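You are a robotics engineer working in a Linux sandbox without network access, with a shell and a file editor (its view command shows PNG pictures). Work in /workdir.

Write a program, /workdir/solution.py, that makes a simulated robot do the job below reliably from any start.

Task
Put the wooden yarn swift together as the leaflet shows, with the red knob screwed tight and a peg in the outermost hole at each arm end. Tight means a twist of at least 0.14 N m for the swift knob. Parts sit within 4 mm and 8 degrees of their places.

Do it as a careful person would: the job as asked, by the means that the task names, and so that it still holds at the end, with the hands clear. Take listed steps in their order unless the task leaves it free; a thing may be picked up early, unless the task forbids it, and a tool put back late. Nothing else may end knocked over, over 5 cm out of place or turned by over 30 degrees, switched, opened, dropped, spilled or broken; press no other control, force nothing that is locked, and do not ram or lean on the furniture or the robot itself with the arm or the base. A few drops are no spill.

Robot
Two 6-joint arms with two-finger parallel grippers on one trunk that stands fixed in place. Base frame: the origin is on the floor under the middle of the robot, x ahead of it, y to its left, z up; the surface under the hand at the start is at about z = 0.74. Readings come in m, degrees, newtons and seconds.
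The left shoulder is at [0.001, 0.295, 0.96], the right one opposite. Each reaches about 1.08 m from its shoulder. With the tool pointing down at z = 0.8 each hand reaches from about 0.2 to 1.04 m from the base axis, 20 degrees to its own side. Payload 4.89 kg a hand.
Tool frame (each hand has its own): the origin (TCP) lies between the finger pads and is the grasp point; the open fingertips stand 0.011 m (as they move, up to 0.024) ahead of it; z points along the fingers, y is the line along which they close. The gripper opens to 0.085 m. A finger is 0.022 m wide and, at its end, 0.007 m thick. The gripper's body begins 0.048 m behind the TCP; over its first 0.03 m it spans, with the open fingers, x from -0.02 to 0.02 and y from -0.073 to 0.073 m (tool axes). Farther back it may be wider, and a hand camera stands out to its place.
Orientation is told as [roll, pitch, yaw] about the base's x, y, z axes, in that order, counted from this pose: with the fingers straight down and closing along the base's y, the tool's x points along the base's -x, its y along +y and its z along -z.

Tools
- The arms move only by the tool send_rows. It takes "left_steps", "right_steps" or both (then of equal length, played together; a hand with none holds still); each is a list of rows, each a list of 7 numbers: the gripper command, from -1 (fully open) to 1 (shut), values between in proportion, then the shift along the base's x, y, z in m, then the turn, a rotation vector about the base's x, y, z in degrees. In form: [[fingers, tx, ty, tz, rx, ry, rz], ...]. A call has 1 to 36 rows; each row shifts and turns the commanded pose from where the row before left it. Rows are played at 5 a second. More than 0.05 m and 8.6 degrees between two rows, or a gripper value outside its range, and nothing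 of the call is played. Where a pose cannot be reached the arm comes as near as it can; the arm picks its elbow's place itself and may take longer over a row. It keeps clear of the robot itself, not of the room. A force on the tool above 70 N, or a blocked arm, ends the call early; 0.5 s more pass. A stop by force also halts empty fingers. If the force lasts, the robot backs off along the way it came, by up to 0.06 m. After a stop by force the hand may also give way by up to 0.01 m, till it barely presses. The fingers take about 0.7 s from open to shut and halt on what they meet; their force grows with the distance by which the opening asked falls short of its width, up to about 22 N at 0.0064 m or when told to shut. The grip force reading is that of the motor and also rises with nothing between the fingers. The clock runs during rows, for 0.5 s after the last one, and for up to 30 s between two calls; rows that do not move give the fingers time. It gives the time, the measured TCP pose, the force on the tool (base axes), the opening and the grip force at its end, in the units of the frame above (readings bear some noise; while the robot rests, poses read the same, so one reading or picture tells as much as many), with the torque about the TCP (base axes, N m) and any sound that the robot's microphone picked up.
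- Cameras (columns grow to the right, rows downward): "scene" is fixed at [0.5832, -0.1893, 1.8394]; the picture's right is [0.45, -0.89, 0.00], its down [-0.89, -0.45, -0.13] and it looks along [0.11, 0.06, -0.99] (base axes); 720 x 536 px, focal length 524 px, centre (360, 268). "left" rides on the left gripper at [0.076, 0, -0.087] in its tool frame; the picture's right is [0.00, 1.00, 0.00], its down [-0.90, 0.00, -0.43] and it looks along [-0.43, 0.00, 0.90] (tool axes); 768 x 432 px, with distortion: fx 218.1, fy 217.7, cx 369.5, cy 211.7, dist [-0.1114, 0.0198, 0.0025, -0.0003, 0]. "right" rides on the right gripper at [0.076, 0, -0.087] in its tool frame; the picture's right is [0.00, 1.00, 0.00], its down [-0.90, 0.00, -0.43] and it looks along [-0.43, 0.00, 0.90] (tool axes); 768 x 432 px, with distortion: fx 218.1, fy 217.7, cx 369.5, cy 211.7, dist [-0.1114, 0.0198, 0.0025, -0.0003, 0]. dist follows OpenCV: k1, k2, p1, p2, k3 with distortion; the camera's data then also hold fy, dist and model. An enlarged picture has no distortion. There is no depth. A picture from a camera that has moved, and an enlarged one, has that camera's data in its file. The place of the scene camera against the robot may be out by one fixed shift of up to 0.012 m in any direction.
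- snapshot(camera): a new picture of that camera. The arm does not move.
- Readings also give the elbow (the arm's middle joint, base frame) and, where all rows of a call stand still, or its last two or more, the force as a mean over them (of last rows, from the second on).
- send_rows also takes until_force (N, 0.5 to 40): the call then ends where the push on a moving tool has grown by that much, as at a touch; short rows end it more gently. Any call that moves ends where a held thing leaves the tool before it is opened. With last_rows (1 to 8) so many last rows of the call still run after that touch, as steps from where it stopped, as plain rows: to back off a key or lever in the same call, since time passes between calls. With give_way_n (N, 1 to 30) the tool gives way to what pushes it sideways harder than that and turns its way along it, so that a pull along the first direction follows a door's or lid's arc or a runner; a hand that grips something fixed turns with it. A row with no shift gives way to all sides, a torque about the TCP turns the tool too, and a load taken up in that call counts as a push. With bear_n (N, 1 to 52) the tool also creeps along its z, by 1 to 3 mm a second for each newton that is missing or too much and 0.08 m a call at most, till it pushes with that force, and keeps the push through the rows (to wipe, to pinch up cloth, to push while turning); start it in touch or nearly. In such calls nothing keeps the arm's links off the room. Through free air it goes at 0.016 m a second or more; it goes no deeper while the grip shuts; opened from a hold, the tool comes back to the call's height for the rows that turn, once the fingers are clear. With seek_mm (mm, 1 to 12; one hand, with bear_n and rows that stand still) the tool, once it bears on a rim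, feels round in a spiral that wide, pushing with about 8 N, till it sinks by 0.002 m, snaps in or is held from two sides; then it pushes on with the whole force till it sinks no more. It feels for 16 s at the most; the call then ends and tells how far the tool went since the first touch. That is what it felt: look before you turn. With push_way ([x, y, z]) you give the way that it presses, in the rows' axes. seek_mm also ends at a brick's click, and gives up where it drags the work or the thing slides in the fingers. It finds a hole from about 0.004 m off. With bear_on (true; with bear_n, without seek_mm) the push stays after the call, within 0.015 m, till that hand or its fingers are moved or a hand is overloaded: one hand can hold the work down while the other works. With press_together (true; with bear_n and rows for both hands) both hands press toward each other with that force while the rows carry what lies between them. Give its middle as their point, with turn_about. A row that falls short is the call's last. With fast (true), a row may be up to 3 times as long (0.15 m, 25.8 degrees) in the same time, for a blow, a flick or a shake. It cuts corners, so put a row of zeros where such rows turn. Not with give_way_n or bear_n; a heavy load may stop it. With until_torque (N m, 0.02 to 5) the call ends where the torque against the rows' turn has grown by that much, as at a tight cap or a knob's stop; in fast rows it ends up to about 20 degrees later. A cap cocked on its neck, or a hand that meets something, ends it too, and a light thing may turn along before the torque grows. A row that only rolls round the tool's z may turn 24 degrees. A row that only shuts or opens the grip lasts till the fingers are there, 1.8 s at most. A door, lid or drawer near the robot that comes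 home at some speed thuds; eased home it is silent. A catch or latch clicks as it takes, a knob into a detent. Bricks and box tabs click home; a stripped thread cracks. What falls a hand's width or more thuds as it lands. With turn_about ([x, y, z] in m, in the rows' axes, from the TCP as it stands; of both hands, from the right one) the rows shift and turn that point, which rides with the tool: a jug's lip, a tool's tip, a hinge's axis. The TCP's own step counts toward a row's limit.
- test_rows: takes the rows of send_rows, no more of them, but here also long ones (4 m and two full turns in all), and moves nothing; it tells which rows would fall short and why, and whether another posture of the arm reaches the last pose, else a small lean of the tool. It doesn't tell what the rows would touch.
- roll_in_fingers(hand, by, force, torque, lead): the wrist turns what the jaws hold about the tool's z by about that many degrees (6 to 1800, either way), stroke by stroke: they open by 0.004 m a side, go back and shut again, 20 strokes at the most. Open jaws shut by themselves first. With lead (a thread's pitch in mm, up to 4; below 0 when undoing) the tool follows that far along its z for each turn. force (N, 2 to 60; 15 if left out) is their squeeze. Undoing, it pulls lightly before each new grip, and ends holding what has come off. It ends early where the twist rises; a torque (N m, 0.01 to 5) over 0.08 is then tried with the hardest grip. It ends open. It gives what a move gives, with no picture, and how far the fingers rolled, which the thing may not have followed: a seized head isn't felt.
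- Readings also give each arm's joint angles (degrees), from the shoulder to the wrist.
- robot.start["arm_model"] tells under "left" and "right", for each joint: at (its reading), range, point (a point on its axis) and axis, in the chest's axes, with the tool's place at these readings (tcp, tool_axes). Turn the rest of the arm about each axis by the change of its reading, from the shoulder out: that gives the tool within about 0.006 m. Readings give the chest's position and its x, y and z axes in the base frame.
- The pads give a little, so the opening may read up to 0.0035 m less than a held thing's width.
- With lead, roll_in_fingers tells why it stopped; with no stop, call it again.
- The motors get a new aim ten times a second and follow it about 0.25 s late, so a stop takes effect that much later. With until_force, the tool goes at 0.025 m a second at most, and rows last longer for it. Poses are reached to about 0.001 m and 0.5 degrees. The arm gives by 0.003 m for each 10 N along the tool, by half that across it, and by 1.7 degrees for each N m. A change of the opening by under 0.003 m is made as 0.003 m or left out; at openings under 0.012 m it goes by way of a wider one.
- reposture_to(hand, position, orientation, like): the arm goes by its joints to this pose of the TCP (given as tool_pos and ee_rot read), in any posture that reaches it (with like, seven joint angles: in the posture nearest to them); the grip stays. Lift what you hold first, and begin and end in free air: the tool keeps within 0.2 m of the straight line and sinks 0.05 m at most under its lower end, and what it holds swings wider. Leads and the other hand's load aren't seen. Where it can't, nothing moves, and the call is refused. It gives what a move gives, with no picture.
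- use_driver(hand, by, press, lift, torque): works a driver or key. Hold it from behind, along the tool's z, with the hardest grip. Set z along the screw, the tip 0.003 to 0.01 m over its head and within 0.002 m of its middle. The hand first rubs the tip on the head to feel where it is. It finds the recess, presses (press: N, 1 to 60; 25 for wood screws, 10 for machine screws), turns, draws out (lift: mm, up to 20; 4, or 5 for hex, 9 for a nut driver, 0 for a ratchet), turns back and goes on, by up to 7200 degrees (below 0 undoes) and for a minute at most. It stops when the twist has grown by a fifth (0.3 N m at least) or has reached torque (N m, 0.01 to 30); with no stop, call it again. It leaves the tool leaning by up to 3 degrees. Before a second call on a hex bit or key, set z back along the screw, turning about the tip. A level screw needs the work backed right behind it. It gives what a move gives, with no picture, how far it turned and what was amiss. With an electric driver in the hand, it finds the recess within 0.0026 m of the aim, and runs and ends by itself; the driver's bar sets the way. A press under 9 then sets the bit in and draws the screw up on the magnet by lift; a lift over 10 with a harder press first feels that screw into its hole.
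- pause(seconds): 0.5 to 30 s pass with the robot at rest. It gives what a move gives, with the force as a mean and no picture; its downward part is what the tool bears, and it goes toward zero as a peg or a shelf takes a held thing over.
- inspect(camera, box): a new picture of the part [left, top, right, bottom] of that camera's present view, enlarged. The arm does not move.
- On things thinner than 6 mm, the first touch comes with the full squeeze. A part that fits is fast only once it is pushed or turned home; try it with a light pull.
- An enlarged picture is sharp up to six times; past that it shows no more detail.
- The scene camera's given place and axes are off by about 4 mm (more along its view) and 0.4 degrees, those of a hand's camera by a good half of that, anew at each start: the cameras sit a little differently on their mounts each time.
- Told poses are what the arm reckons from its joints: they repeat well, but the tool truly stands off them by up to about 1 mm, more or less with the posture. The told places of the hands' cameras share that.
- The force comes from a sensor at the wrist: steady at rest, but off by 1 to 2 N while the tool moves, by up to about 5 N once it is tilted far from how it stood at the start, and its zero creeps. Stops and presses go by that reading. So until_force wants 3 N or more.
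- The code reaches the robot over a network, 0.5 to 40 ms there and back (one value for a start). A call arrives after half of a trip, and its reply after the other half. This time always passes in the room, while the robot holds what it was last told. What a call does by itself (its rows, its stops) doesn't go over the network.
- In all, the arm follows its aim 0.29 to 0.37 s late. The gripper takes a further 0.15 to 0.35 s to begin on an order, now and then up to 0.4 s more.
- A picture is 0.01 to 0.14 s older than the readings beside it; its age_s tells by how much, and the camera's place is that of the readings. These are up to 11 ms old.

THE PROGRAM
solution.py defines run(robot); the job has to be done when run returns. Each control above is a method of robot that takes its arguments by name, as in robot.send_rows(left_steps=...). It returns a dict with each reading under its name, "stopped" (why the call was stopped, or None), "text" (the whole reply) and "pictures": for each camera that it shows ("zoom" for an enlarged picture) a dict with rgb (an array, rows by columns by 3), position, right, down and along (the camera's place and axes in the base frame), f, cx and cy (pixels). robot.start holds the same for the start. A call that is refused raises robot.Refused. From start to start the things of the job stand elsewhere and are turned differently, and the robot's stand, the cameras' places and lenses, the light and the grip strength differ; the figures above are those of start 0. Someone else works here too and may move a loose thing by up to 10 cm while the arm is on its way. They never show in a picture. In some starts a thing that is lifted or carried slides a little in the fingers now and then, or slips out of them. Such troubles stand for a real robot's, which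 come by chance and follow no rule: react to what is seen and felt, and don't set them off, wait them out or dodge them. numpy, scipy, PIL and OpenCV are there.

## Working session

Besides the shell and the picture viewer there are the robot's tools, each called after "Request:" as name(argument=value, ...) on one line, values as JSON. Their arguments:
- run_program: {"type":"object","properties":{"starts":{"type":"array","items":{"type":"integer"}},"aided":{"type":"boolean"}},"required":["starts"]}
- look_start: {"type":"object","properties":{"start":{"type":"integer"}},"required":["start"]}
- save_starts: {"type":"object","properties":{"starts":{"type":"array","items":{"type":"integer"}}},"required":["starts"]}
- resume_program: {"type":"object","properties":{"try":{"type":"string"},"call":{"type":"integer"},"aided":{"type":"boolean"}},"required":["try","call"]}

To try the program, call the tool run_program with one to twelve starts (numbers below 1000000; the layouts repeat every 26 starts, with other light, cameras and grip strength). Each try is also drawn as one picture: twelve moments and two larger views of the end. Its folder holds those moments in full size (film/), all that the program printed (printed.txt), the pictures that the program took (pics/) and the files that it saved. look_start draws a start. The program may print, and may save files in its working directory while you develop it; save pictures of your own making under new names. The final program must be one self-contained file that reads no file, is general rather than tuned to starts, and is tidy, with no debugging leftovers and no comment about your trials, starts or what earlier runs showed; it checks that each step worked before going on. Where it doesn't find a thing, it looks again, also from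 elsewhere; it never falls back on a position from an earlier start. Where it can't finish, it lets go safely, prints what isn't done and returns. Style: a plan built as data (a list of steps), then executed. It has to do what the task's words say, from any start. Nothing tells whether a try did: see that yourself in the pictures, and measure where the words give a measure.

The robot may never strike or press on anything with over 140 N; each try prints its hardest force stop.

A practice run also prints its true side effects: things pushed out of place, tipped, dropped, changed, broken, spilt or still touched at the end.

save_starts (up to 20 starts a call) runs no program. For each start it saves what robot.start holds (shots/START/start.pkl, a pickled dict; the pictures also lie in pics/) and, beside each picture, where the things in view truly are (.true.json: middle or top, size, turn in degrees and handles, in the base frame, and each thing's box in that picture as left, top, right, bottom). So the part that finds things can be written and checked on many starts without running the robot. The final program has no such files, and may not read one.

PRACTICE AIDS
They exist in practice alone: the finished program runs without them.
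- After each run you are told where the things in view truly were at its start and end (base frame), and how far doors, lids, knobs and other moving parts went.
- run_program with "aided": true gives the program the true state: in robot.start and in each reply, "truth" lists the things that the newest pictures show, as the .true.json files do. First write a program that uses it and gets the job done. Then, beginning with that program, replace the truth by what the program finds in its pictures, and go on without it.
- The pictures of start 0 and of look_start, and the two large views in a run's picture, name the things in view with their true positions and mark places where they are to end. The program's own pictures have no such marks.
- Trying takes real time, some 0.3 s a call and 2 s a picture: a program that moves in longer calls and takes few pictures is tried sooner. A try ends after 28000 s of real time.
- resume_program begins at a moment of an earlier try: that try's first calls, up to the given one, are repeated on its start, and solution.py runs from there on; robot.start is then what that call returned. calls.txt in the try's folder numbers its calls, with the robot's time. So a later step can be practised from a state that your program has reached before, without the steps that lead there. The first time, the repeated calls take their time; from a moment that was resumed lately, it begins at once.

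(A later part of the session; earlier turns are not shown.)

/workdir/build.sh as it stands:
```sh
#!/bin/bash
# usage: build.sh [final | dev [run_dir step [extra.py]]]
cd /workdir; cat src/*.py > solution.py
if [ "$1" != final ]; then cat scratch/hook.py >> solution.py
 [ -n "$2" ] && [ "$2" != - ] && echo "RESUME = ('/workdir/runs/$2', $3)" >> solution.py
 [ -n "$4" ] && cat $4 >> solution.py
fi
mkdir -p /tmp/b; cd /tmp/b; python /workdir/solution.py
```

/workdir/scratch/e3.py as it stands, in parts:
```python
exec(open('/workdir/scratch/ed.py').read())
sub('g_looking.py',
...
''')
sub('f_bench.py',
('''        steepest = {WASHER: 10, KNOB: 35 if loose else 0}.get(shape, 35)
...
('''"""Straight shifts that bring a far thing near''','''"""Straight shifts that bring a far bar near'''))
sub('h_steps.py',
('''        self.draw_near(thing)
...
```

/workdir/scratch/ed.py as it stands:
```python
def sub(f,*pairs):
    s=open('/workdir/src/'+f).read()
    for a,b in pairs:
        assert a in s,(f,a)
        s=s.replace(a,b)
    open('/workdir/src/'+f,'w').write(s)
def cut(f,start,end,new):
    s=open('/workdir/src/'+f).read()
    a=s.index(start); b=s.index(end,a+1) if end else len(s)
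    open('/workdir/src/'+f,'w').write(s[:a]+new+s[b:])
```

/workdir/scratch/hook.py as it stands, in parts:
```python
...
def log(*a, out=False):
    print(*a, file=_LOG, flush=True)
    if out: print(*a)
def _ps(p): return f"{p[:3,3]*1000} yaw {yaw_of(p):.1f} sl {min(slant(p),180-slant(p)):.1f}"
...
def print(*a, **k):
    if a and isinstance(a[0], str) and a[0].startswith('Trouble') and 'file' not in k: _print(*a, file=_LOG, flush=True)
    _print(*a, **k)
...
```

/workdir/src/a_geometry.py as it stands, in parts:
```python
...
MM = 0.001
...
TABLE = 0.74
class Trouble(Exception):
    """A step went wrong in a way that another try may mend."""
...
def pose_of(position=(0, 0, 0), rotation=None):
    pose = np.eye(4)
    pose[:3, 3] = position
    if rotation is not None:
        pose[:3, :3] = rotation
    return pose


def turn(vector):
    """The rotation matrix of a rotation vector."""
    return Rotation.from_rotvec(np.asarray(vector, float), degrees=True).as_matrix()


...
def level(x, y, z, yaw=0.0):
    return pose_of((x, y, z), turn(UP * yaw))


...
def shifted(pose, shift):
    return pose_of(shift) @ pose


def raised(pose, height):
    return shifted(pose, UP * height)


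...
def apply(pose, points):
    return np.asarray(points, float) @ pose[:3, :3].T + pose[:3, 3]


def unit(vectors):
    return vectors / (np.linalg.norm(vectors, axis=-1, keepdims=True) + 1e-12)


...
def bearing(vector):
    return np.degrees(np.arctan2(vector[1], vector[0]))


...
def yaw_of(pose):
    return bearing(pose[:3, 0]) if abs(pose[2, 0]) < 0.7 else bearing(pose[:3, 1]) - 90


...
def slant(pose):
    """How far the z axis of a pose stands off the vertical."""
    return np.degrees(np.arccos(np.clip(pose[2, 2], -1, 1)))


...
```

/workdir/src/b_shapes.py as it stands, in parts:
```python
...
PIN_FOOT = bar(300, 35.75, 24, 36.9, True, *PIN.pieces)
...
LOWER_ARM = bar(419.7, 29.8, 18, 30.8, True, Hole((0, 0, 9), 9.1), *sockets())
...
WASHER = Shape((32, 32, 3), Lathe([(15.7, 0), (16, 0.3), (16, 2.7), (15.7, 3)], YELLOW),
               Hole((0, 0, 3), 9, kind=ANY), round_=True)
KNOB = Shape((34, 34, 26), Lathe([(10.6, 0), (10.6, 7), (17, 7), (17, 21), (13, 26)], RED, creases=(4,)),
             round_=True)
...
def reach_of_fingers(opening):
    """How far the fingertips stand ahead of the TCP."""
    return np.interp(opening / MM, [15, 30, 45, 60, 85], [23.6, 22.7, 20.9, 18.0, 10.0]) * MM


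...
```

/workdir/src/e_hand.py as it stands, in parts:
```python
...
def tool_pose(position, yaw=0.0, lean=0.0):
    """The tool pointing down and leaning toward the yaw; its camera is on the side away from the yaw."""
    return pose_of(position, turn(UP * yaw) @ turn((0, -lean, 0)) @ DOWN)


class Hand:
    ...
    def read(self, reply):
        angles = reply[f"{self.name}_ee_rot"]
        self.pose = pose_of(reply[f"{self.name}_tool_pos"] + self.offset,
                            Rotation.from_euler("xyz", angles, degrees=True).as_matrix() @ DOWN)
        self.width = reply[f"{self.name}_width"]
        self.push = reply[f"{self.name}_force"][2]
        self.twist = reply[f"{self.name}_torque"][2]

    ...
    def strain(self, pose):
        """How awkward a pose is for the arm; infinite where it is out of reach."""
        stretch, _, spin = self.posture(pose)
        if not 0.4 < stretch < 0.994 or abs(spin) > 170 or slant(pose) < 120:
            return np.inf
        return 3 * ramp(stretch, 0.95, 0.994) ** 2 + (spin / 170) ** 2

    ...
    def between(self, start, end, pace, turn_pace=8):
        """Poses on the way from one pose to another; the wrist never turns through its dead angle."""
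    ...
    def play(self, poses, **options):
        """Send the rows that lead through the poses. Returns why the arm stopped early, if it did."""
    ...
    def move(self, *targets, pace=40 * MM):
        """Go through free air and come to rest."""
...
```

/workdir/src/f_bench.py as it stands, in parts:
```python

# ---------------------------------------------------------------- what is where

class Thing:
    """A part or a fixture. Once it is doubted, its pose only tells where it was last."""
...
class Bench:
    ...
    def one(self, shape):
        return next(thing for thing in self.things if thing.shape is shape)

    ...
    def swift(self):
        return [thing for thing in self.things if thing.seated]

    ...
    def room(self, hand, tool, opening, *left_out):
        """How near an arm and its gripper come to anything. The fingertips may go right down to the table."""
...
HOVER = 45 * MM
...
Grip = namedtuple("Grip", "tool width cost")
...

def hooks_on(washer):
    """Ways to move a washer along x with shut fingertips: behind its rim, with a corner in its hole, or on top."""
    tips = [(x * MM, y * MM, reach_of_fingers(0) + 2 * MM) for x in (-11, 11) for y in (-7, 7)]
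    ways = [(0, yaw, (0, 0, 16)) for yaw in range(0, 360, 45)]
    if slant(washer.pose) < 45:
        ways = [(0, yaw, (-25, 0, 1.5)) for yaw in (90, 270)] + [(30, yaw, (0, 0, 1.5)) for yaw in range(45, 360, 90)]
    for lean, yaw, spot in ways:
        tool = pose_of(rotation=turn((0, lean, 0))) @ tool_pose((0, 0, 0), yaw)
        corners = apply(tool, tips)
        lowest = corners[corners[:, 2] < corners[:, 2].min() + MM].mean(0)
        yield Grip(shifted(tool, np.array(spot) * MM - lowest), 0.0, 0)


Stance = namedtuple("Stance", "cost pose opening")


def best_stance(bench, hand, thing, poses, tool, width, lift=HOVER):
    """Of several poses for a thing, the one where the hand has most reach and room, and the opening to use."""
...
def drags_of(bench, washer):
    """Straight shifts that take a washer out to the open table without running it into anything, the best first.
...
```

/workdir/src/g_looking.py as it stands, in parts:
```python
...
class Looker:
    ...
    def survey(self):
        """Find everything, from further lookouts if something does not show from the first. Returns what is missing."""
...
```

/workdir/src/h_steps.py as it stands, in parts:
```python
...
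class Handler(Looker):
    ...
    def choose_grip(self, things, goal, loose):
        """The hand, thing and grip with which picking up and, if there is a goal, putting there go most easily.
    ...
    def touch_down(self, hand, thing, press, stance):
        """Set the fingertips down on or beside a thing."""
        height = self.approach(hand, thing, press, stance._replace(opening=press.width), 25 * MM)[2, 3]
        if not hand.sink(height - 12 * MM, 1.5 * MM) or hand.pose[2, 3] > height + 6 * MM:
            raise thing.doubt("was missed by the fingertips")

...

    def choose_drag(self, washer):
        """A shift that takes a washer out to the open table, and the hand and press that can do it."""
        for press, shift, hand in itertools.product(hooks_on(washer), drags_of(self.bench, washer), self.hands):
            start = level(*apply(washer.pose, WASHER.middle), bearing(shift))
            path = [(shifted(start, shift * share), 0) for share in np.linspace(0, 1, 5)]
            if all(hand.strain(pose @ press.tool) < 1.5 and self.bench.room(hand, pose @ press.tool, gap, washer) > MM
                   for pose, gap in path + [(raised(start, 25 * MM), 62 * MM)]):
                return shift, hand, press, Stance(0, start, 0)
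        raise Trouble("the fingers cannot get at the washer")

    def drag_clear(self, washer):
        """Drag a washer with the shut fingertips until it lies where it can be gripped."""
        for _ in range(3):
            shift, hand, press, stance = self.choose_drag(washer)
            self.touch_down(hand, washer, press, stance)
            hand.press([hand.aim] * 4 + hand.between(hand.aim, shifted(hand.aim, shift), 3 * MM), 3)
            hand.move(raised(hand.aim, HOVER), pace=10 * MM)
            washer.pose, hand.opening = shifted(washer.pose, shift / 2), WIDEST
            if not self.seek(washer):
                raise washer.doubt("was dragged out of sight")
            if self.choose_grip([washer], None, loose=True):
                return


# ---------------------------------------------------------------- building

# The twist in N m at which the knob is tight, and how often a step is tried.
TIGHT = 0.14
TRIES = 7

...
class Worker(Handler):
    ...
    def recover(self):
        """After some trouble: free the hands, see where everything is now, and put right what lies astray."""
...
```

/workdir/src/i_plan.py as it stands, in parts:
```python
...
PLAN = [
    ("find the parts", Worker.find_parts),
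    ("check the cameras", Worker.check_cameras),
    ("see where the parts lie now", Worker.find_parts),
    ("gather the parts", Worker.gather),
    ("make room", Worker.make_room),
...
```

View /workdir/scratch/a.png

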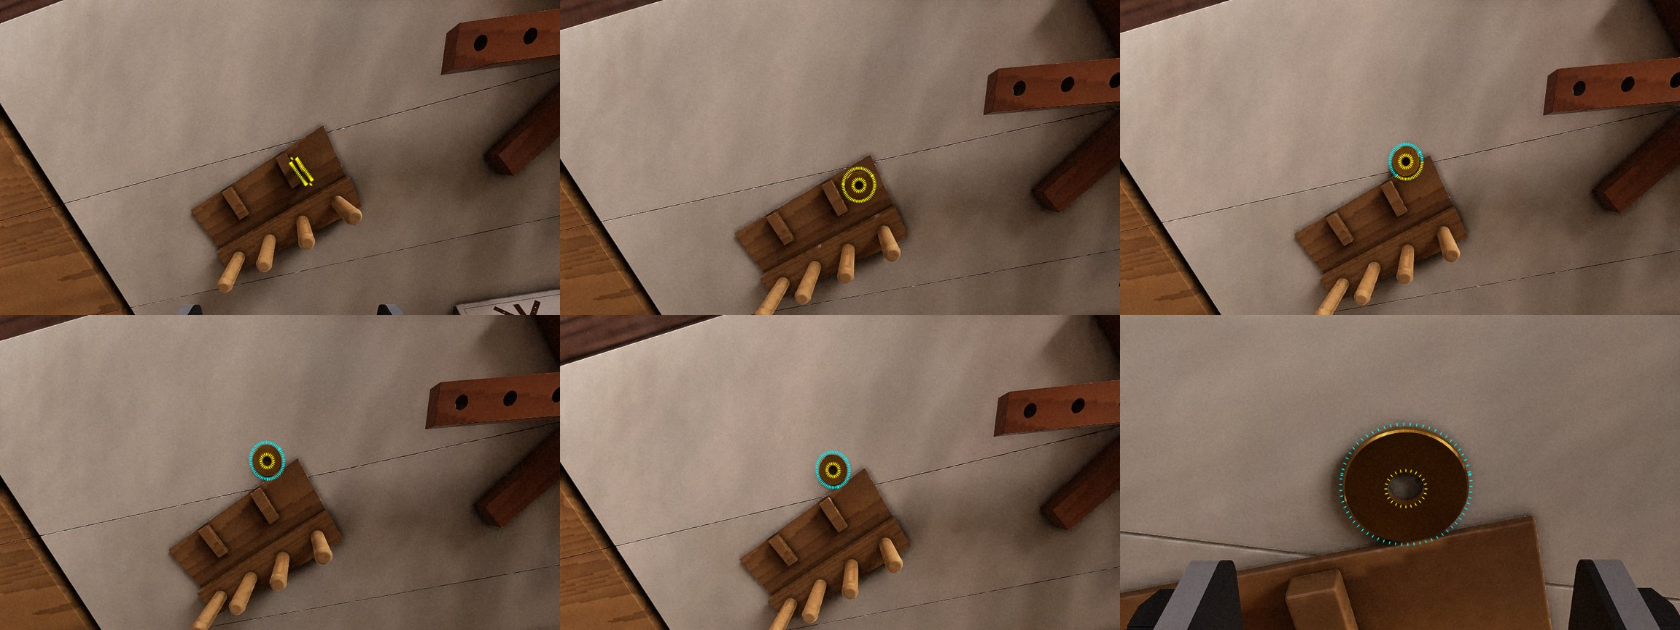

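```bash
cd /workdir && python - <<'EOF'
exec(open('scratch/ed.py').read())
cut('f_bench.py','def hooks_on(','Stance = namedtuple(','''def hooks_on(washer):
    """Ways to move a washer along x with shut fingertips, each with whether they have to bear down.

    They go behind its rim or with a corner into its hole or, if it stands on its edge, on top of it.
    """
    tips = [(x * MM, y * MM, reach_of_fingers(0) + 2 * MM) for x in (-11, 11) for y in (-7, 7)]
    ways = [(0, yaw, (0, 0, 16)) for yaw in range(0, 360, 45)]
    if slant(washer.pose) < 45:
        ways = [(0, yaw, (-25, 0, 1.5)) for yaw in (90, 270)] + [(30, yaw, (0, 0, 1.5)) for yaw in range(45, 360, 90)]
    for lean, yaw, spot in ways:
        tool = pose_of(rotation=turn((0, lean, 0))) @ tool_pose((0, 0, 0), yaw)
        corners = apply(tool, tips)
        lowest = corners[corners[:, 2] < corners[:, 2].min() + MM].mean(0)
        yield Grip(shifted(tool, np.array(spot) * MM - lowest), 0.0, 0), spot[0] == 0


''')
cut('h_steps.py','    def choose_drag(','\n\n# ------','''    def choose_drag(self, washer):
        """The hand, press and stance with which a washer can be moved toward the open table, and how."""
        drags = drags_of(self.bench, washer)
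        for (press, bears), shift, hand in itertools.product(hooks_on(washer), drags, self.hands):
            start = level(*apply(washer.pose, WASHER.middle), bearing(shift))
            shift = unit(shift) * 30 * MM if bears else shift
            path = [(shifted(start, shift * share), 0) for share in np.linspace(0, 1, 5)]
            if all(hand.strain(pose @ press.tool) < 1.5 and self.bench.room(hand, pose @ press.tool, gap, washer) > MM
                   for pose, gap in path + [(raised(start, 25 * MM), 62 * MM)]):
                return hand, press, Stance(0, start, 0), shift, bears
        raise Trouble("the fingers cannot get at the washer")

    def drag_clear(self, washer):
        """Move a washer with the shut fingertips until it lies where it can be gripped."""
        for _ in range(4):
            hand, press, stance, shift, bears = self.choose_drag(washer)
            self.touch_down(hand, washer, press, stance)
            path = [hand.aim] * 4 + hand.between(hand.aim, shifted(hand.aim, shift), 3 * MM)
            if bears:
                hand.press(path, 3)
            else:
                hand.play([raised(pose, MM) for pose in path], until_force=6)
            hand.move(raised(hand.aim, HOVER), pace=10 * MM)
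            washer.pose, washer.doubted = shifted(washer.pose, shift / 2), True
            if self.survey():
                raise Trouble("the washer was moved out of sight")
            if self.choose_grip([washer], None, loose=True):
                return
''')
EOF
./build.sh dev 063_start83 11 scratch/x_83.py
```

```text
(no output)
```

Request:
resume_program(try="runs/062_start83", call=272)

```text
start 83: the program ran to its end; ended at 718 s after 64 calls; force stops 0; side effects: none; picture: runs/069_start83/film.png
truly, at the start (base frame, m): 
truly, at the end (base frame, m): swift foot with axle middle [0.732, -0.086, 0.781], turned -53.0 degrees; swift cross foot middle [0.732, -0.087, 0.752], turned 38.0 degrees; swift hub middle [0.732, -0.086, 0.775], turned 39.0 degrees; swift arm middle [0.733, -0.086, 0.798], turned 173.0 degrees; swift arm middle [0.732, -0.087, 0.798], turned 83.0 degrees; yarn peg middle [0.82, -0.404, 0.797], turned -74.0 degrees; yarn peg middle [0.835, -0.452, 0.797], turned -74.0 degrees; yarn peg middle [0.849, -0.5, 0.797], turned -74.0 degrees; yarn peg middle [0.863, -0.548, 0.797], turned -74.0 degrees; brass washer middle [0.732, -0.086, 0.808], turned 31.0 degrees; swift knob middle [0.796, 0.187, 0.753], turned -67.0 degrees
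== RECOVER call 215 t 0
   SEEK8 WASHER guess [ 755.  -422.5] -> [ 776.1 -438.6  755.8] yaw -69.9 sl 81.6 tilt 82 score 0.83 11s
   SEEK17 WASHER guess [ 755.  -422.5] -> [ 755.2 -425.6  744.6] yaw -130.3 sl 0.0 tilt 0 score 0.93 12s
== end 19 (call 274, t 706.3, real 211)
```

Request:
resume_program(try="runs/062_start83", call=316)

```text
start 83: the program ran to its end; ended at 911 s after 109 calls; force stops 0; side effects: none; picture: runs/070_start83/film.png
truly, at the start (base frame, m): 
truly, at the end (base frame, m): swift foot with axle middle [0.733, -0.086, 0.781], turned -53.0 degrees; swift cross foot middle [0.733, -0.087, 0.752], turned 38.0 degrees; swift hub middle [0.733, -0.086, 0.775], turned 40.0 degrees; swift arm middle [0.734, -0.086, 0.798], turned 173.0 degrees; swift arm middle [0.733, -0.086, 0.798], turned 83.0 degrees; yarn peg middle [0.82, -0.409, 0.797], turned -83.0 degrees; yarn peg middle [0.834, -0.458, 0.797], turned -73.0 degrees; yarn peg middle [0.849, -0.505, 0.797], turned -70.0 degrees; yarn peg middle [0.863, -0.553, 0.797], turned -73.0 degrees; brass washer middle [0.733, -0.086, 0.808], turned 101.0 degrees; swift knob middle [0.796, 0.187, 0.753], turned -67.0 degrees
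== RECOVER call 215 t 0
   SEEK8 WASHER guess [ 757.5 -427.5] -> [ 775.5 -443.6  751.8] yaw 100.5 sl 26.4 tilt 26 score 0.99 11s
   SEEK17 WASHER guess [ 757.5 -427.5] -> [ 772.5 -436.8  744.7] yaw -25.8 sl 5.4 tilt 5 score 0.94 10s
   SEEK26 WASHER guess [ 747.5 -430. ] -> [ 746.5 -437.   743.9] yaw -85.0 sl 0.0 tilt 0 score 0.91 10s
Trouble: the washer slipped out of the fingers
== RECOVER call 280 t 822.7
   SEEK35 WASHER guess [ 752.5 -427.5] -> [ 747.6 -416.1  744. ] yaw -0.6 sl 0.0 tilt 0 score 0.90 10s
== end 19 (call 319, t 899.9, real 325)
```

```bash
cd /workdir && cat > scratch/x_81.py <<'EOF'
def before(w, k):
    if k > 13: return 'stop'
    if k != 12: return
    for h in w.hands: h.aim, h.opening = h.pose, h.width
    b = w.bench; foot = b.one(PIN_FOOT)
    log('foot', _ps(foot.pose), 'arm', _ps(b.one(LOWER_ARM).pose), out=True)
    b.shift(b.swift(), foot.pose, level(0.754, -0.125, TABLE, yaw_of(foot.pose)))
    kn = b.one(KNOB); kn.pose = level(0.79, -0.02, 0.80); kn.doubted = True; kn.seat = PLAN[12][2]
    w.recover()
EOF
./build.sh dev 063_start81 12 scratch/x_81.py; sed -n 250,258p runs/062_start81/calls.txt; cat runs/062_start81/printed.txt | head
```

```text
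250 562.0 s send_rows
251 564.1 s send_rows
252 568.6 s send_rows
253 572.2 s send_rows
254 576.1 s send_rows
255 576.1 s snapshot
256 576.1 s snapshot
257 579.1 s inspect
258 583.0 s send_rows
Trouble: the lower arm slipped out of the fingers
Trouble: the knob slipped out of the fingers
Trouble: the knob is lost or lies badly
Trouble: the knob is lost or lies badly
Trouble: the knob is lost or lies badly
Trouble: the knob is lost or lies badly
Giving up: one step kept going wrong. Not done: set the knob on the pin; screw the knob tight; put in the first peg; put in the second peg; put in the third peg; put in the fourth peg
```

Request:
resume_program(try="runs/062_start81", call=254)

```text
start 81: the program ran to its end; ended at 1265 s after 234 calls; force stops 0; side effects: none; picture: runs/071_start81/film.png
truly, at the start (base frame, m): 
truly, at the end (base frame, m): swift foot with axle middle [0.753, -0.125, 0.781], turned -48.0 degrees; swift cross foot middle [0.753, -0.125, 0.752], turned 43.0 degrees; swift hub middle [0.752, -0.125, 0.775], turned -151.0 degrees; swift arm middle [0.752, -0.125, 0.798], turned 178.0 degrees; swift arm middle [0.752, -0.125, 0.798], turned 89.0 degrees; yarn peg middle [0.808, -0.434, 0.797], turned -80.0 degrees; yarn peg middle [0.817, -0.484, 0.797], turned -80.0 degrees; yarn peg middle [0.825, -0.533, 0.797], turned -80.0 degrees; yarn peg middle [0.834, -0.582, 0.797], turned -80.0 degrees; brass washer middle [0.752, -0.125, 0.808], turned -76.0 degrees; swift knob middle [0.753, -0.125, 0.824], turned -19.0 degrees
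foot [ 745.4 -136.9  740. ] yaw -45.2 sl 0.0 arm [ 744.7 -137.1  789. ] yaw 0.1 sl 0.0
== RECOVER call 250 t 0
   SEEK6 KNOB guess [790. -20.] -> [758.4  26.5 760.6] yaw -5.0 sl 68.5 tilt 111 score 0.37 6s
   SEEK7 KNOB guess [758.4  26.5] -> [776.7  36.  719.8] yaw -138.0 sl 12.6 tilt 13 score 0.00 6s
   SEEK11 KNOB guess [790. -20.] -> [758.1  25.7 757.3] yaw -1.2 sl 76.9 tilt 103 score 0.39 6s
   SEEK12 KNOB guess [758.1  25.7] -> [769.8  30.8 742.1] yaw -0.1 sl 0.0 tilt 0 score 0.20 6s
   SEEK16 KNOB guess [790. -20.] -> [758.1  25.5 758.4] yaw -1.2 sl 75.2 tilt 105 score 0.39 6s
   SEEK17 KNOB guess [758.1  25.5] -> [769.5  31.  742.2] yaw -0.3 sl 0.0 tilt 0 score 0.19 6s
   SEEK31 KNOB guess [770.   27.5] -> [763.   39.9 757. ] yaw -61.2 sl 89.3 tilt 89 score 0.91 6s
   SEEK41 KNOB guess [855.   92.5] -> [848.   81.1 757. ] yaw 59.9 sl 89.6 tilt 90 score 0.89 6s
Trouble: the knob is not where it was
== RECOVER call 395 t 919.6
   SEEK67 KNOB guess [795.  25.] -> [793.3  25.7 740. ] yaw 0.2 sl 0.0 tilt 0 score 0.75 6s
   SEEK68 KNOB guess [856.2  92.4] -> [793.6  25.5 740. ] yaw 0.5 sl 0.0 tilt 0 score 0.77 6s
   SEEK69 KNOB guess [793.6  25.5] -> [793.1  26.  740. ] yaw -0.7 sl 0.0 tilt 0 score 0.75 6s
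   WRENCH 0.19
== end 19 (call 479, t 1253.4, real 1190)
```

```bash
cd /workdir; grep -v "^   fit\|VERIFY\|inspect\|snapshot" runs/071_start81/log.txt | awk '/SEEK17/,/SEEK67/' | grep -v "d\[0. 0. 0.\]  -> \[ 49\|d\[0. 0. 0.\]  -> \[ 50" | cut -c1-190 | grep -n "GRIP\|SEEK\|until\|Trouble\|HOLD\|LOWER\| 1r \|TEXT" | head -60; python - <<'EOF'
import cv2,glob,numpy as np
fs=[f'/workdir/runs/071_start81/s{n:03d}_1_KNOB.jpg' for n in (6,31,41,67)]
ks=sorted(glob.glob('/workdir/runs/071_start81/f0[345]*KNOB.jpg')+glob.glob('/workdir/runs/071_start81/f0[345]*GROUP.jpg')); print([k[-14:] for k in ks])
fs+=ks[-8:]
ims=[cv2.resize(cv2.imread(f),(420,260)) for f in fs]
while len(ims)%4: ims.append(ims[0]*0)
cv2.imwrite('/workdir/scratch/a.png',np.vstack([np.hstack(ims[i:i+4]) for i in range(0,len(ims),4)]))
EOF
```

```text
1:   SEEK17 KNOB guess [758.1  25.5] -> [769.5  31.  742.2] yaw -0.3 sl 0.0 tilt 0 score 0.19 6s
5:#315 t736.5 send r 11r d[  0.    0.  -35.7] {'until_force': 5} -> [ 813.7 -127.6  816.5] [0.2, -0.2, -1.6] w45.2 F[0.7, 1.2, 0.0] T[-0.16, 0.09, -0.01]   e61.2
6:#316 t738.4 send r 1r d[0. 0. 0.]  -> [ 813.7 -127.7  816.5] [0.2, -0.2, -1.8] w30.0 F[0.8, 1.1, 0.3] T[-0.13, 0.09, 0.01]   e61.3
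7:#317 t743.3 send r 21r d[-9.9 34.8  0. ] {'until_force': 8} -> [803.7 -92.8 816.5] [0.2, -0.3, 33.2] w30.0 F[2.7, 1.7, -0.4] T[-0.06, 0.15, -0.03]   e60.2
8:#318 t744.6 send r 1r d[0. 0. 0.]  -> [803.7 -92.8 816.5] [0.2, -0.3, 33.2] w45.2 F[1.0, 0.9, -0.3] T[-0.11, 0.15, 0.0]   e60.2
18:   SEEK31 KNOB guess [770.   27.5] -> [763.   39.9 757. ] yaw -61.2 sl 89.3 tilt 89 score 0.91 6s
19:   GRIP 0.5s None
20:   GRIP 0.5s None
21:   GRIP 0.5s None
22:   GRIP 0.5s None
23:   GRIP 0.5s None
24:   GRIP 0.5s None
25:   GRIP 0.5s None
26:   GRIP 0.5s None
27:   GRIP 0.5s None
28:   GRIP 0.4s None
29:   GRIP 0.2s None
30:   GRIP 0.2s None
31:   GRIP 0.4s ('left', 'knob', 'cost', 2.9, np.float64(1.8), 'open', 48, '[860.7 102.3 770.3] yaw 60.0 sl 35.0')
32:   GRIP 0.0s ('left', 'knob', 'cost', 0.0, np.float64(0.1), 'open', 48, '[770.2  26.7 773.4] yaw 118.8 sl 0.0')
35:#338 t794.3 send l 10r d[  0.    0.  -34.4] {'until_force': 5} -> [769.6  27.4 774.2] [-0.1, -0.1, -61.1] w48.3 F[0.7, -1.2, 0.6] T[0.22, 0.06, -0.01]   e61.6
36:#339 t796.5 send l 1r d[0. 0. 0.]  -> [769.7  27.4 774.1] [-0.1, -0.1, -61.1] w33.1 F[0.5, -1.3, 0.8] T[0.22, 0.04, -0.01]   e61.6
39:   HOLD [15.   0.  16.5] [-0.  89.3  0. ]
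41:#344 t807.8 send l 10r d[  0.   0. -27.] {'until_force': 4.0} -> [855.2  94.6 782.4] [-0.2, 0.4, 59.7] w32.7 F[0.1, -0.8, 0.4] T[0.14, 0.01, 0.0]   e46.5
42:#345 t810.7 send l 10r d[  0.   0. -11.] {'until_force': 4.0} -> [855.4  94.5 773.7] [-0.2, 0.4, 59.7] w32.7 F[-0.2, -1.5, 1.1] T[0.26, -0.08, -0.03] stopped in row 10 (left hand): the force
43:   LOWER left 0.5 of 45
44:#346 t811.9 send l 1r d[0. 0. 0.]  -> [855.3  94.5 773.7] [-0.2, 0.4, 59.7] w47.9 F[0.0, -1.4, 0.7] T[0.24, -0.03, -0.03]   e46.7
52:   SEEK41 KNOB guess [855.   92.5] -> [848.   81.1 757. ] yaw 59.9 sl 89.6 tilt 90 score 0.89 6s
53:   GRIP 0.4s ('left', 'knob', 'cost', 2.9, np.float64(1.8), 'open', 48, '[860.2 102.1 770.4] yaw 59.9 sl 35.0')
57:#365 t852.9 send l 10r d[  0.    0.  -34.7] {'until_force': 5} -> [860.3 102.2 770.7] [-0.2, -35.0, -120.1] w47.9 F[-1.4, -0.2, 2.6] T[0.26, -0.27, 0.07]   e30.7
58:#366 t854.2 send l 1r d[0. 0. 0.]  -> [860.3 102.1 770.6] [-0.2, -35.0, -120.1] w32.7 F[-1.2, -0.2, 2.5] T[0.25, -0.24, 0.06]   e30.6
62:   HOLD [-12.    0.1  25.3] [  82.6    0.  -159.9]
64:#372 t869.0 send l 10r d[  0.   0. -27.] {'until_force': 4.0} -> [860.3 106.2 772. ] [0.0, 54.7, 69.9] w32.7 F[-1.4, -0.6, 3.6] T[0.49, -0.23, 0.13]   e35.9
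65:#373 t871.9 send l 10r d[  0.   0. -11.] {'until_force': 4.0} -> [860.1 106.  763.6] [-0.1, 54.7, 69.9] w32.7 F[-1.2, -1.0, 4.7] T[0.49, -0.22, 0.1] stopped in row 10 (left hand): the force 
66:   LOWER left -0.7 of 45
67:#374 t873.1 send l 1r d[0. 0. 0.]  -> [860.1 106.1 763.5] [0.0, 54.7, 70.0] w47.9 F[-1.5, -0.7, 4.1] T[0.54, -0.26, 0.12]   e35.9
74:#387 t899.7 send r 10r d[  0.    0.  -34.4] {'until_force': 5} -> [804.2 -93.6 816.9] [-0.1, 0.1, 32.9] w45.2 F[0.8, 1.0, -0.4] T[-0.14, 0.09, 0.0]   e59.7
75:#388 t901.0 send r 1r d[0. 0. 0.]  -> [804.3 -93.6 817. ] [-0.1, 0.0, 32.9] w30.0 F[0.9, 0.6, -0.3] T[-0.09, 0.11, -0.01]   e59.8
76:#389 t905.6 send r 20r d[  9.4 -34.2   0. ] {'until_force': 8} -> [ 813.2 -127.9  816.9] [-0.1, -0.1, -1.5] w30.0 F[1.3, -0.1, -0.7] T[-0.15, 0.19, 0.06]   e61.1
77:#390 t906.9 send r 1r d[0. 0. 0.]  -> [ 813.2 -127.8  816.9] [-0.1, -0.1, -1.5] w45.2 F[0.9, 1.0, -0.8] T[-0.13, 0.14, -0.03]   e61.1
80:   GRIP 0.1s ('left', 'knob', 'cost', 0.0, np.float64(0.0), 'open', 48, '[856.2  92.4 769.2] yaw 170.0 sl 0.0')
83:Trouble: the knob is not where it was
85:#396 t921.0 send l 1r d[0. 0. 0.]  -> [854.4  93.2 814. ] [-0.1, 0.2, -9.7] w74.1 F[-0.2, -0.5, 0.2] T[0.11, -0.03, -0.02]   e44.9
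93:   SEEK67 KNOB guess [795.  25.] -> [793.3  25.7 740. ] yaw 0.2 sl 0.0 tilt 0 score 0.75 6s
['f032_GROUP.jpg', '/f033_KNOB.jpg', '/f034_KNOB.jpg', 'f035_GROUP.jpg', 'f042_GROUP.jpg', '/f043_KNOB.jpg', '/f044_KNOB.jpg', '/f045_KNOB.jpg', '/f052_KNOB.jpg', 'f053_GROUP.jpg', 'f054_GROUP.jpg', 'f055_GROUP.jpg', 'f057_GROUP.jpg', 'f058_GROUP.jpg', 'f059_GROUP.jpg']
```

View /workdir/scratch/a.png

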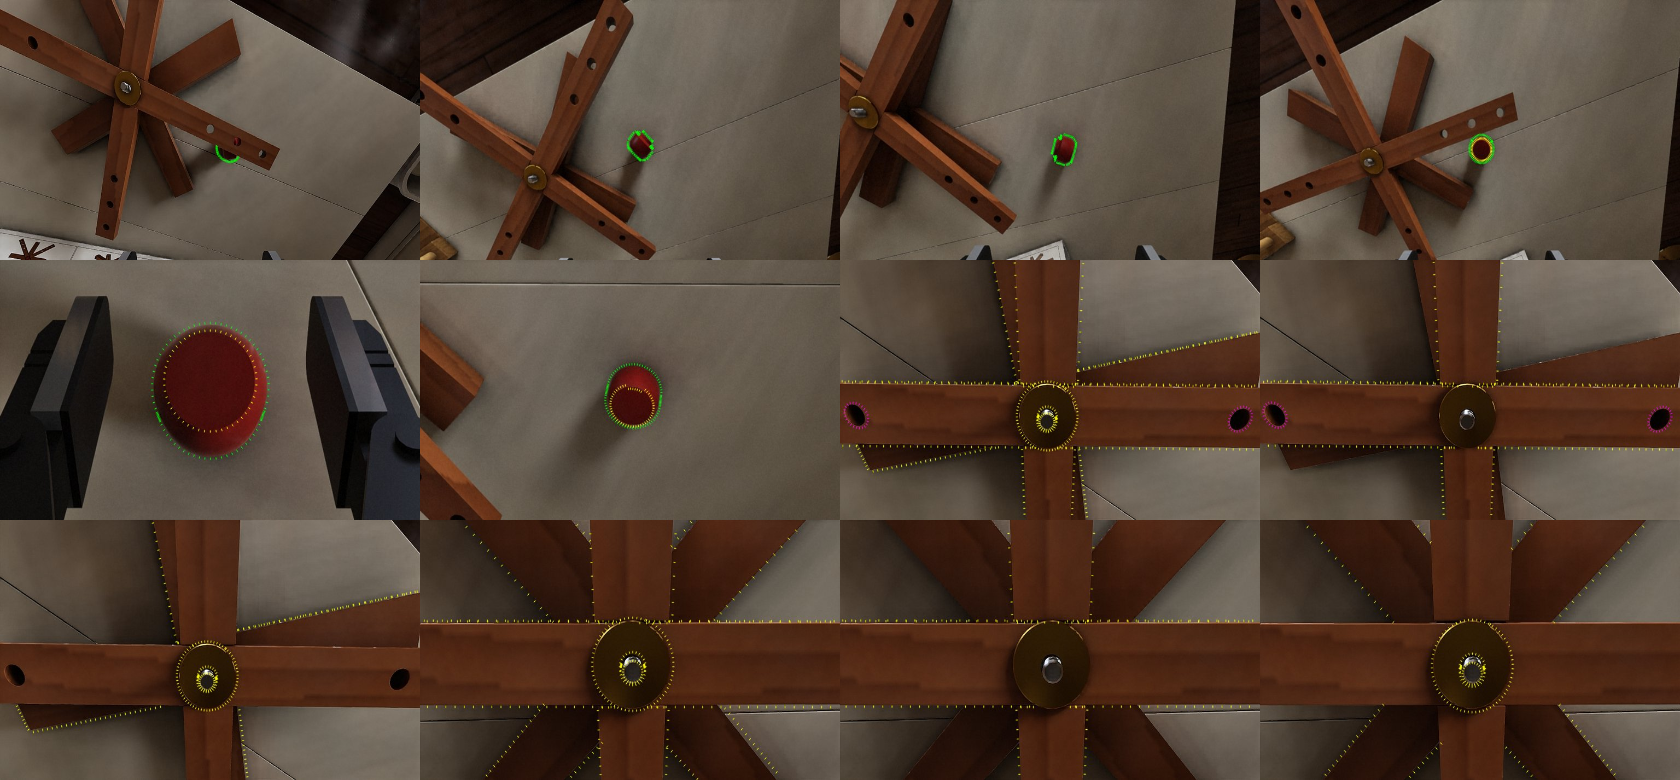

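```bash
cd /workdir && cp -r src backups/src_071 && ./build.sh dev 060_start74 18; grep "^== " runs/060_start74/log.txt | tail -3
```

```text
== 16 put in the third peg (call 324, t 872.5, real 1731)
== 17 put in the fourth peg (call 346, t 933.3, real 1875)
== end 18 (call 369, t 999.0, real 2031)
```

Request:
resume_program(try="runs/060_start74", call=369)

```text
start 74: the program ran to its end; ended at 1030 s after 15 calls; force stops 0; side effects: none; picture: runs/072_start74/film.png
truly, at the start (base frame, m): 
truly, at the end (base frame, m): swift foot with axle middle [0.739, -0.087, 0.781], turned -81.0 degrees; swift cross foot middle [0.739, -0.087, 0.752], turned -172.0 degrees; swift hub middle [0.739, -0.087, 0.775], turned 126.0 degrees; swift arm middle [0.74, -0.087, 0.798], turned -37.0 degrees; swift arm middle [0.739, -0.087, 0.798], turned 54.0 degrees; yarn peg middle [0.851, 0.067, 0.842], turned -9.0 degrees; yarn peg middle [0.628, -0.241, 0.842], turned -6.0 degrees; yarn peg middle [0.891, -0.202, 0.842], turned -17.0 degrees; yarn peg middle [0.588, 0.027, 0.843], turned -28.0 degrees; brass washer middle [0.739, -0.087, 0.787], turned -71.0 degrees; brass washer middle [0.739, -0.087, 0.808], turned -70.0 degrees; swift knob middle [0.739, -0.087, 0.824], turned 60.0 degrees
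== end 19 (call 379, t 1018.2, real 39)
```

```bash
cd /workdir && ./build.sh final && awk 'length>120{print FILENAME": "FNR": "length}' solution.py; python - <<'EOF'
import ast,re,collections
src=open('/workdir/solution.py').read(); t=ast.parse(src)
names=collections.Counter(re.findall(r'[A-Za-z_]\w*',src))
for n in ast.walk(t):
    if isinstance(n,(ast.FunctionDef,ast.ClassDef)) and names[n.name]<2: print('unused def',n.name)
    if isinstance(n,ast.Name) and isinstance(n.ctx,ast.Store) and names[n.id]<2: print('unused name',n.id,n.lineno)
    if isinstance(n,ast.Attribute) and isinstance(n.ctx,ast.Store) and names[n.attr]<2: print('unused attr',n.attr,n.lineno)
for f in [n for n in ast.walk(t) if isinstance(n,ast.FunctionDef)]:
    st={n.id for n in ast.walk(f) if isinstance(n,ast.Name) and isinstance(n.ctx,ast.Store)}|{a.arg for a in f.args.args}
    ld={n.id for n in ast.walk(f) if isinstance(n,ast.Name) and isinstance(n.ctx,ast.Load)}
    u=st-ld-{'_','self'}
    if u: print(f.name,u)
print(len(src.splitlines()),'lines')
EOF
python -m pyflakes solution.py 2>&1 | head; grep -n "open(\|pickle\|log(" solution.py | grep -v np.log; cp solution.py backups/final_073.py
```

```text
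outline {'eye'}
hides {'eye'}
outline {'eye'}
2422 lines
python3.13: No module named pyflakes
```

Request:
run_program(starts=[87,88,89,90,91,92,93,94,95,96,97,98])

```text
start 87: the program ran to its end; ended at 1021 s after 378 calls; force stops 0; side effects: none; picture: runs/073_start87/film.png
truly, at the start (base frame, m): 
truly, at the end (base frame, m): swift foot with axle middle [0.805, -0.038, 0.781], turned 44.0 degrees; swift cross foot middle [0.805, -0.038, 0.752], turned 135.0 degrees; swift hub middle [0.805, -0.037, 0.775], turned 8.0 degrees; swift arm middle [0.806, -0.038, 0.798], turned -90.0 degrees; swift arm middle [0.806, -0.038, 0.798], turned 0.0 degrees; yarn peg middle [0.995, -0.039, 0.843], turned -39.0 degrees; yarn peg middle [0.807, 0.152, 0.843], turned -19.0 degrees; yarn peg middle [0.805, -0.228, 0.842], turned -101.0 degrees; yarn peg middle [0.615, -0.037, 0.842], turned -130.0 degrees; brass washer middle [0.805, -0.037, 0.787], turned -75.0 degrees; brass washer middle [0.806, -0.038, 0.808], turned -75.0 degrees; swift knob middle [0.805, -0.038, 0.824], turned 104.0 degrees
The swift is together.

start 88: the program ran to its end; ended at 916 s after 326 calls; force stops 0; side effects: none; picture: runs/073_start88/film.png
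truly, at the start (base frame, m): 
truly, at the end (base frame, m): swift foot with axle middle [0.71, -0.092, 0.781], turned 134.0 degrees; swift cross foot middle [0.71, -0.092, 0.752], turned -136.0 degrees; swift hub middle [0.71, -0.093, 0.775], turned 125.0 degrees; swift arm middle [0.71, -0.092, 0.798], turned -1.0 degrees; swift arm middle [0.71, -0.093, 0.798], turned 89.0 degrees; yarn peg middle [0.9, -0.096, 0.842], turned -33.0 degrees; yarn peg middle [0.52, -0.089, 0.842], turned -11.0 degrees; yarn peg middle [0.714, 0.097, 0.843], turned -1.0 degrees; yarn peg middle [0.705, -0.283, 0.843], turned -50.0 degrees; brass washer middle [0.709, -0.092, 0.787], turned -76.0 degrees; brass washer middle [0.71, -0.093, 0.808], turned -77.0 degrees; swift knob middle [0.71, -0.092, 0.824], turned -100.0 degrees; peg block middle [0.749, -0.515, 0.751], turned -76.0 degrees
The swift is together.

start 89: the program ran to its end; ended at 912 s after 327 calls; force stops 0; side effects: none; picture: runs/073_start89/film.png
truly, at the start (base frame, m): 
truly, at the end (base frame, m): swift foot with axle middle [0.756, -0.081, 0.781], turned -91.0 degrees; swift cross foot middle [0.756, -0.081, 0.752], turned 180.0 degrees; swift hub middle [0.756, -0.081, 0.775], turned 122.0 degrees; swift arm middle [0.756, -0.081, 0.798], turned -46.0 degrees; swift arm middle [0.756, -0.081, 0.798], turned 44.0 degrees; yarn peg middle [0.892, 0.052, 0.842], turned -17.0 degrees; yarn peg middle [0.62, -0.214, 0.842], turned -26.0 degrees; yarn peg middle [0.889, -0.216, 0.842], turned -25.0 degrees; yarn peg middle [0.623, 0.055, 0.843], turned -26.0 degrees; brass washer middle [0.757, -0.08, 0.787], turned -71.0 degrees; brass washer middle [0.756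, -0.081, 0.808], turned -72.0 degrees; swift knob middle [0.756, -0.081, 0.824], turned -59.0 degrees
The swift is together.

start 90: the program ran to its end; ended at 1009 s after 356 calls; force stops 0; side effects: none; picture: runs/073_start90/film.png
truly, at the start (base frame, m): 
truly, at the end (base frame, m): swift foot with axle middle [0.778, 0.04, 0.781], turned 135.0 degrees; swift cross foot middle [0.778, 0.04, 0.752], turned 45.0 degrees; swift hub middle [0.778, 0.04, 0.775], turned 99.0 degrees; swift arm middle [0.779, 0.04, 0.798], turned 179.0 degrees; swift arm middle [0.778, 0.04, 0.798], turned 89.0 degrees; yarn peg middle [0.969, 0.038, 0.842], turned -30.0 degrees; yarn peg middle [0.589, 0.042, 0.842], turned -121.0 degrees; yarn peg middle [0.78, 0.23, 0.843], turned -16.0 degrees; yarn peg middle [0.776, -0.15, 0.842], turned -80.0 degrees; brass washer middle [0.778, 0.04, 0.787], turned -66.0 degrees; brass washer middle [0.778, 0.04, 0.808], turned -78.0 degrees; swift knob middle [0.778, 0.04, 0.824], turned 157.0 degrees
The swift is together.

start 91: the program ran to its end; ended at 922 s after 330 calls; force stops 0; side effects: none; picture: runs/073_start91/film.png
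truly, at the start (base frame, m): 
truly, at the end (base frame, m): swift foot with axle middle [0.716, -0.15, 0.781], turned 44.0 degrees; swift cross foot middle [0.716, -0.149, 0.752], turned -46.0 degrees; swift hub middle [0.716, -0.15, 0.775], turned -95.0 degrees; swift arm middle [0.716, -0.149, 0.798], turned -91.0 degrees; swift arm middle [0.716, -0.149, 0.798], turned 180.0 degrees; yarn peg middle [0.907, -0.151, 0.842], turned -32.0 degrees; yarn peg middle [0.526, -0.147, 0.842], turned -10.0 degrees; yarn peg middle [0.718, 0.04, 0.843], turned -1.0 degrees; yarn peg middle [0.714, -0.339, 0.842], turned -50.0 degrees; brass washer middle [0.716, -0.149, 0.787], turned -75.0 degrees; brass washer middle [0.716, -0.149, 0.808], turned -75.0 degrees; swift knob middle [0.716, -0.15, 0.824], turned 99.0 degrees
The swift is together.

start 92: the program ran to its end; ended at 1450 s after 532 calls; force stops 0; side effects: swift peg2 on the floor; picture: runs/073_start92/film.png
truly, at the start (base frame, m): 
truly, at the end (base frame, m): swift foot with axle middle [0.726, 0.216, 0.781], turned -167.0 degrees; swift cross foot middle [0.726, 0.217, 0.752], turned 103.0 degrees; swift hub middle [0.726, 0.216, 0.775], turned -14.0 degrees; swift arm middle [0.726, 0.217, 0.798], turned 173.0 degrees; swift arm middle [0.726, 0.216, 0.798], turned -97.0 degrees; yarn peg middle [0.702, 0.029, 0.843], turned -76.0 degrees; yarn peg middle [0.61, -0.04, 0.008], turned 27.0 degrees; yarn peg middle [0.75, 0.406, 0.843], turned 45.0 degrees; yarn peg middle [0.794, 0.03, 0.748], turned -91.0 degrees; brass washer middle [0.725, 0.216, 0.808], turned -159.0 degrees; swift knob middle [0.726, 0.216, 0.824], turned -38.0 degrees
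Trouble: the lower arm slipped out of the fingers
Trouble: the swift is not where it was
Trouble: the end of the arm is not where it was
Trouble: the peg slipped out of the fingers
Trouble: the end of the arm is not where it was
Trouble: the peg slipped out of the fingers
The swift is together.

start 93: the program ran to its end; ended at 904 s after 337 calls; force stops 0; side effects: none; picture: runs/073_start93/film.png
truly, at the start (base frame, m): 
truly, at the end (base frame, m): swift foot with axle middle [0.757, -0.073, 0.781], turned 126.0 degrees; swift cross foot middle [0.757, -0.073, 0.752], turned -144.0 degrees; swift hub middle [0.756, -0.073, 0.775], turned -29.0 degrees; swift arm middle [0.756, -0.073, 0.798], turned -9.0 degrees; swift arm middle [0.756, -0.073, 0.798], turned 81.0 degrees; yarn peg middle [0.944, -0.101, 0.842], turned -29.0 degrees; yarn peg middle [0.568, -0.044, 0.842], turned -9.0 degrees; yarn peg middle [0.785, 0.115, 0.843], turned -10.0 degrees; yarn peg middle [0.728, -0.261, 0.842], turned -59.0 degrees; brass washer middle [0.756, -0.073, 0.787], turned -74.0 degrees; brass washer middle [0.757, -0.073, 0.808], turned -74.0 degrees; swift knob middle [0.757, -0.073, 0.824], turned -125.0 degrees
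The swift is together.

start 94: the program ran to its end; ended at 963 s after 345 calls; force stops 0; side effects: none; picture: runs/073_start94/film.png
truly, at the start (base frame, m): 
truly, at the end (base frame, m): swift foot with axle middle [0.758, -0.091, 0.781], turned 106.0 degrees; swift cross foot middle [0.758, -0.091, 0.752], turned 16.0 degrees; swift hub middle [0.758, -0.091, 0.775], turned 51.0 degrees; swift arm middle [0.758, -0.091, 0.798], turned -31.0 degrees; swift arm middle [0.758, -0.092, 0.798], turned 61.0 degrees; yarn peg middle [0.921, -0.189, 0.843], turned -152.0 degrees; yarn peg middle [0.594, 0.006, 0.842], turned -121.0 degrees; yarn peg middle [0.852, 0.074, 0.843], turned -10.0 degrees; yarn peg middle [0.664, -0.258, 0.843], turned -80.0 degrees; brass washer middle [0.757, -0.091, 0.787], turned -64.0 degrees; brass washer middle [0.758, -0.091, 0.808], turned -66.0 degrees; swift knob middle [0.758, -0.091, 0.824], turned -52.0 degrees
The swift is together.

start 95: the program ran to its end; ended at 936 s after 332 calls; force stops 0; side effects: none; picture: runs/073_start95/film.png
truly, at the start (base frame, m): 
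truly, at the end (base frame, m): swift foot with axle middle [0.744, -0.092, 0.781], turned 111.0 degrees; swift cross foot middle [0.744, -0.092, 0.752], turned -158.0 degrees; swift hub middle [0.743, -0.092, 0.775], turned -118.0 degrees; swift arm middle [0.743, -0.092, 0.798], turned 157.0 degrees; swift arm middle [0.744, -0.092, 0.798], turned 67.0 degrees; yarn peg middle [0.919, -0.167, 0.842], turned -35.0 degrees; yarn peg middle [0.568, -0.017, 0.842], turned 10.0 degrees; yarn peg middle [0.819, 0.083, 0.843], turned -16.0 degrees; yarn peg middle [0.668, -0.268, 0.842], turned -72.0 degrees; brass washer middle [0.744, -0.092, 0.787], turned -79.0 degrees; brass washer middle [0.744, -0.092, 0.808], turned -78.0 degrees; swift knob middle [0.744, -0.092, 0.824], turned 151.0 degrees; peg block middle [0.779, -0.604, 0.751], turned -106.0 degrees
The swift is together.

start 96: the program ran to its end; ended at 940 s after 345 calls; force stops 0; side effects: none; picture: runs/073_start96/film.png
truly, at the start (base frame, m): 
truly, at the end (base frame, m): swift foot with axle middle [0.775, -0.008, 0.781], turned -53.0 degrees; swift cross foot middle [0.775, -0.008, 0.752], turned -143.0 degrees; swift hub middle [0.775, -0.008, 0.775], turned 67.0 degrees; swift arm middle [0.775, -0.008, 0.798], turned -9.0 degrees; swift arm middle [0.775, -0.008, 0.798], turned 81.0 degrees; yarn peg middle [0.963, -0.039, 0.843], turned -9.0 degrees; yarn peg middle [0.589, 0.023, 0.842], turned 1.0 degrees; yarn peg middle [0.806, 0.18, 0.842], turned -1.0 degrees; yarn peg middle [0.745, -0.196, 0.842], turned -61.0 degrees; brass washer middle [0.775, -0.008, 0.787], turned -74.0 degrees; brass washer middle [0.775, -0.008, 0.808], turned -75.0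 degrees; swift knob middle [0.775, -0.008, 0.824], turned -106.0 degrees
The swift is together.

start 97: the program ran to its end; ended at 947 s after 344 calls; force stops 0; side effects: none; picture: runs/073_start97/film.png
truly, at the start (base frame, m): 
truly, at the end (base frame, m): swift foot with axle middle [0.767, -0.046, 0.781], turned 134.0 degrees; swift cross foot middle [0.768, -0.046, 0.752], turned -135.0 degrees; swift hub middle [0.767, -0.046, 0.775], turned -24.0 degrees; swift arm middle [0.767, -0.046, 0.798], turned -1.0 degrees; swift arm middle [0.767, -0.046, 0.798], turned 90.0 degrees; yarn peg middle [0.957, -0.048, 0.843], turned -10.0 degrees; yarn peg middle [0.577, -0.045, 0.842], turned -10.0 degrees; yarn peg middle [0.766, -0.236, 0.843], turned -30.0 degrees; yarn peg middle [0.768, 0.144, 0.843], turned -50.0 degrees; brass washer middle [0.767, -0.046, 0.787], turned -76.0 degrees; brass washer middle [0.767, -0.046, 0.808], turned -75.0 degrees; swift knob middle [0.767, -0.046, 0.824], turned 19.0 degrees
The swift is together.

start 98: the program ran to its end; ended at 973 s after 360 calls; force stops 0; side effects: none; picture: runs/073_start98/film.png
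truly, at the start (base frame, m): 
truly, at the end (base frame, m): swift foot with axle middle [0.756, -0.069, 0.781], turned 112.0 degrees; swift cross foot middle [0.756, -0.069, 0.752], turned -158.0 degrees; swift hub middle [0.756, -0.069, 0.775], turned -105.0 degrees; swift arm middle [0.756, -0.069, 0.798], turned -23.0 degrees; swift arm middle [0.756, -0.07, 0.798], turned 67.0 degrees; yarn peg middle [0.931, -0.143, 0.842], turned -24.0 degrees; yarn peg middle [0.58, 0.004, 0.842], turned -12.0 degrees; yarn peg middle [0.829, 0.106, 0.843], turned -14.0 degrees; yarn peg middle [0.682, -0.245, 0.843], turned -42.0 degrees; brass washer middle [0.756, -0.069, 0.787], turned -77.0 degrees; brass washer middle [0.756, -0.07, 0.808], turned -76.0 degrees; swift knob middle [0.756, -0.069, 0.824], turned -5.0 degrees
Trouble: the cross foot is not where it was
The swift is together.
```

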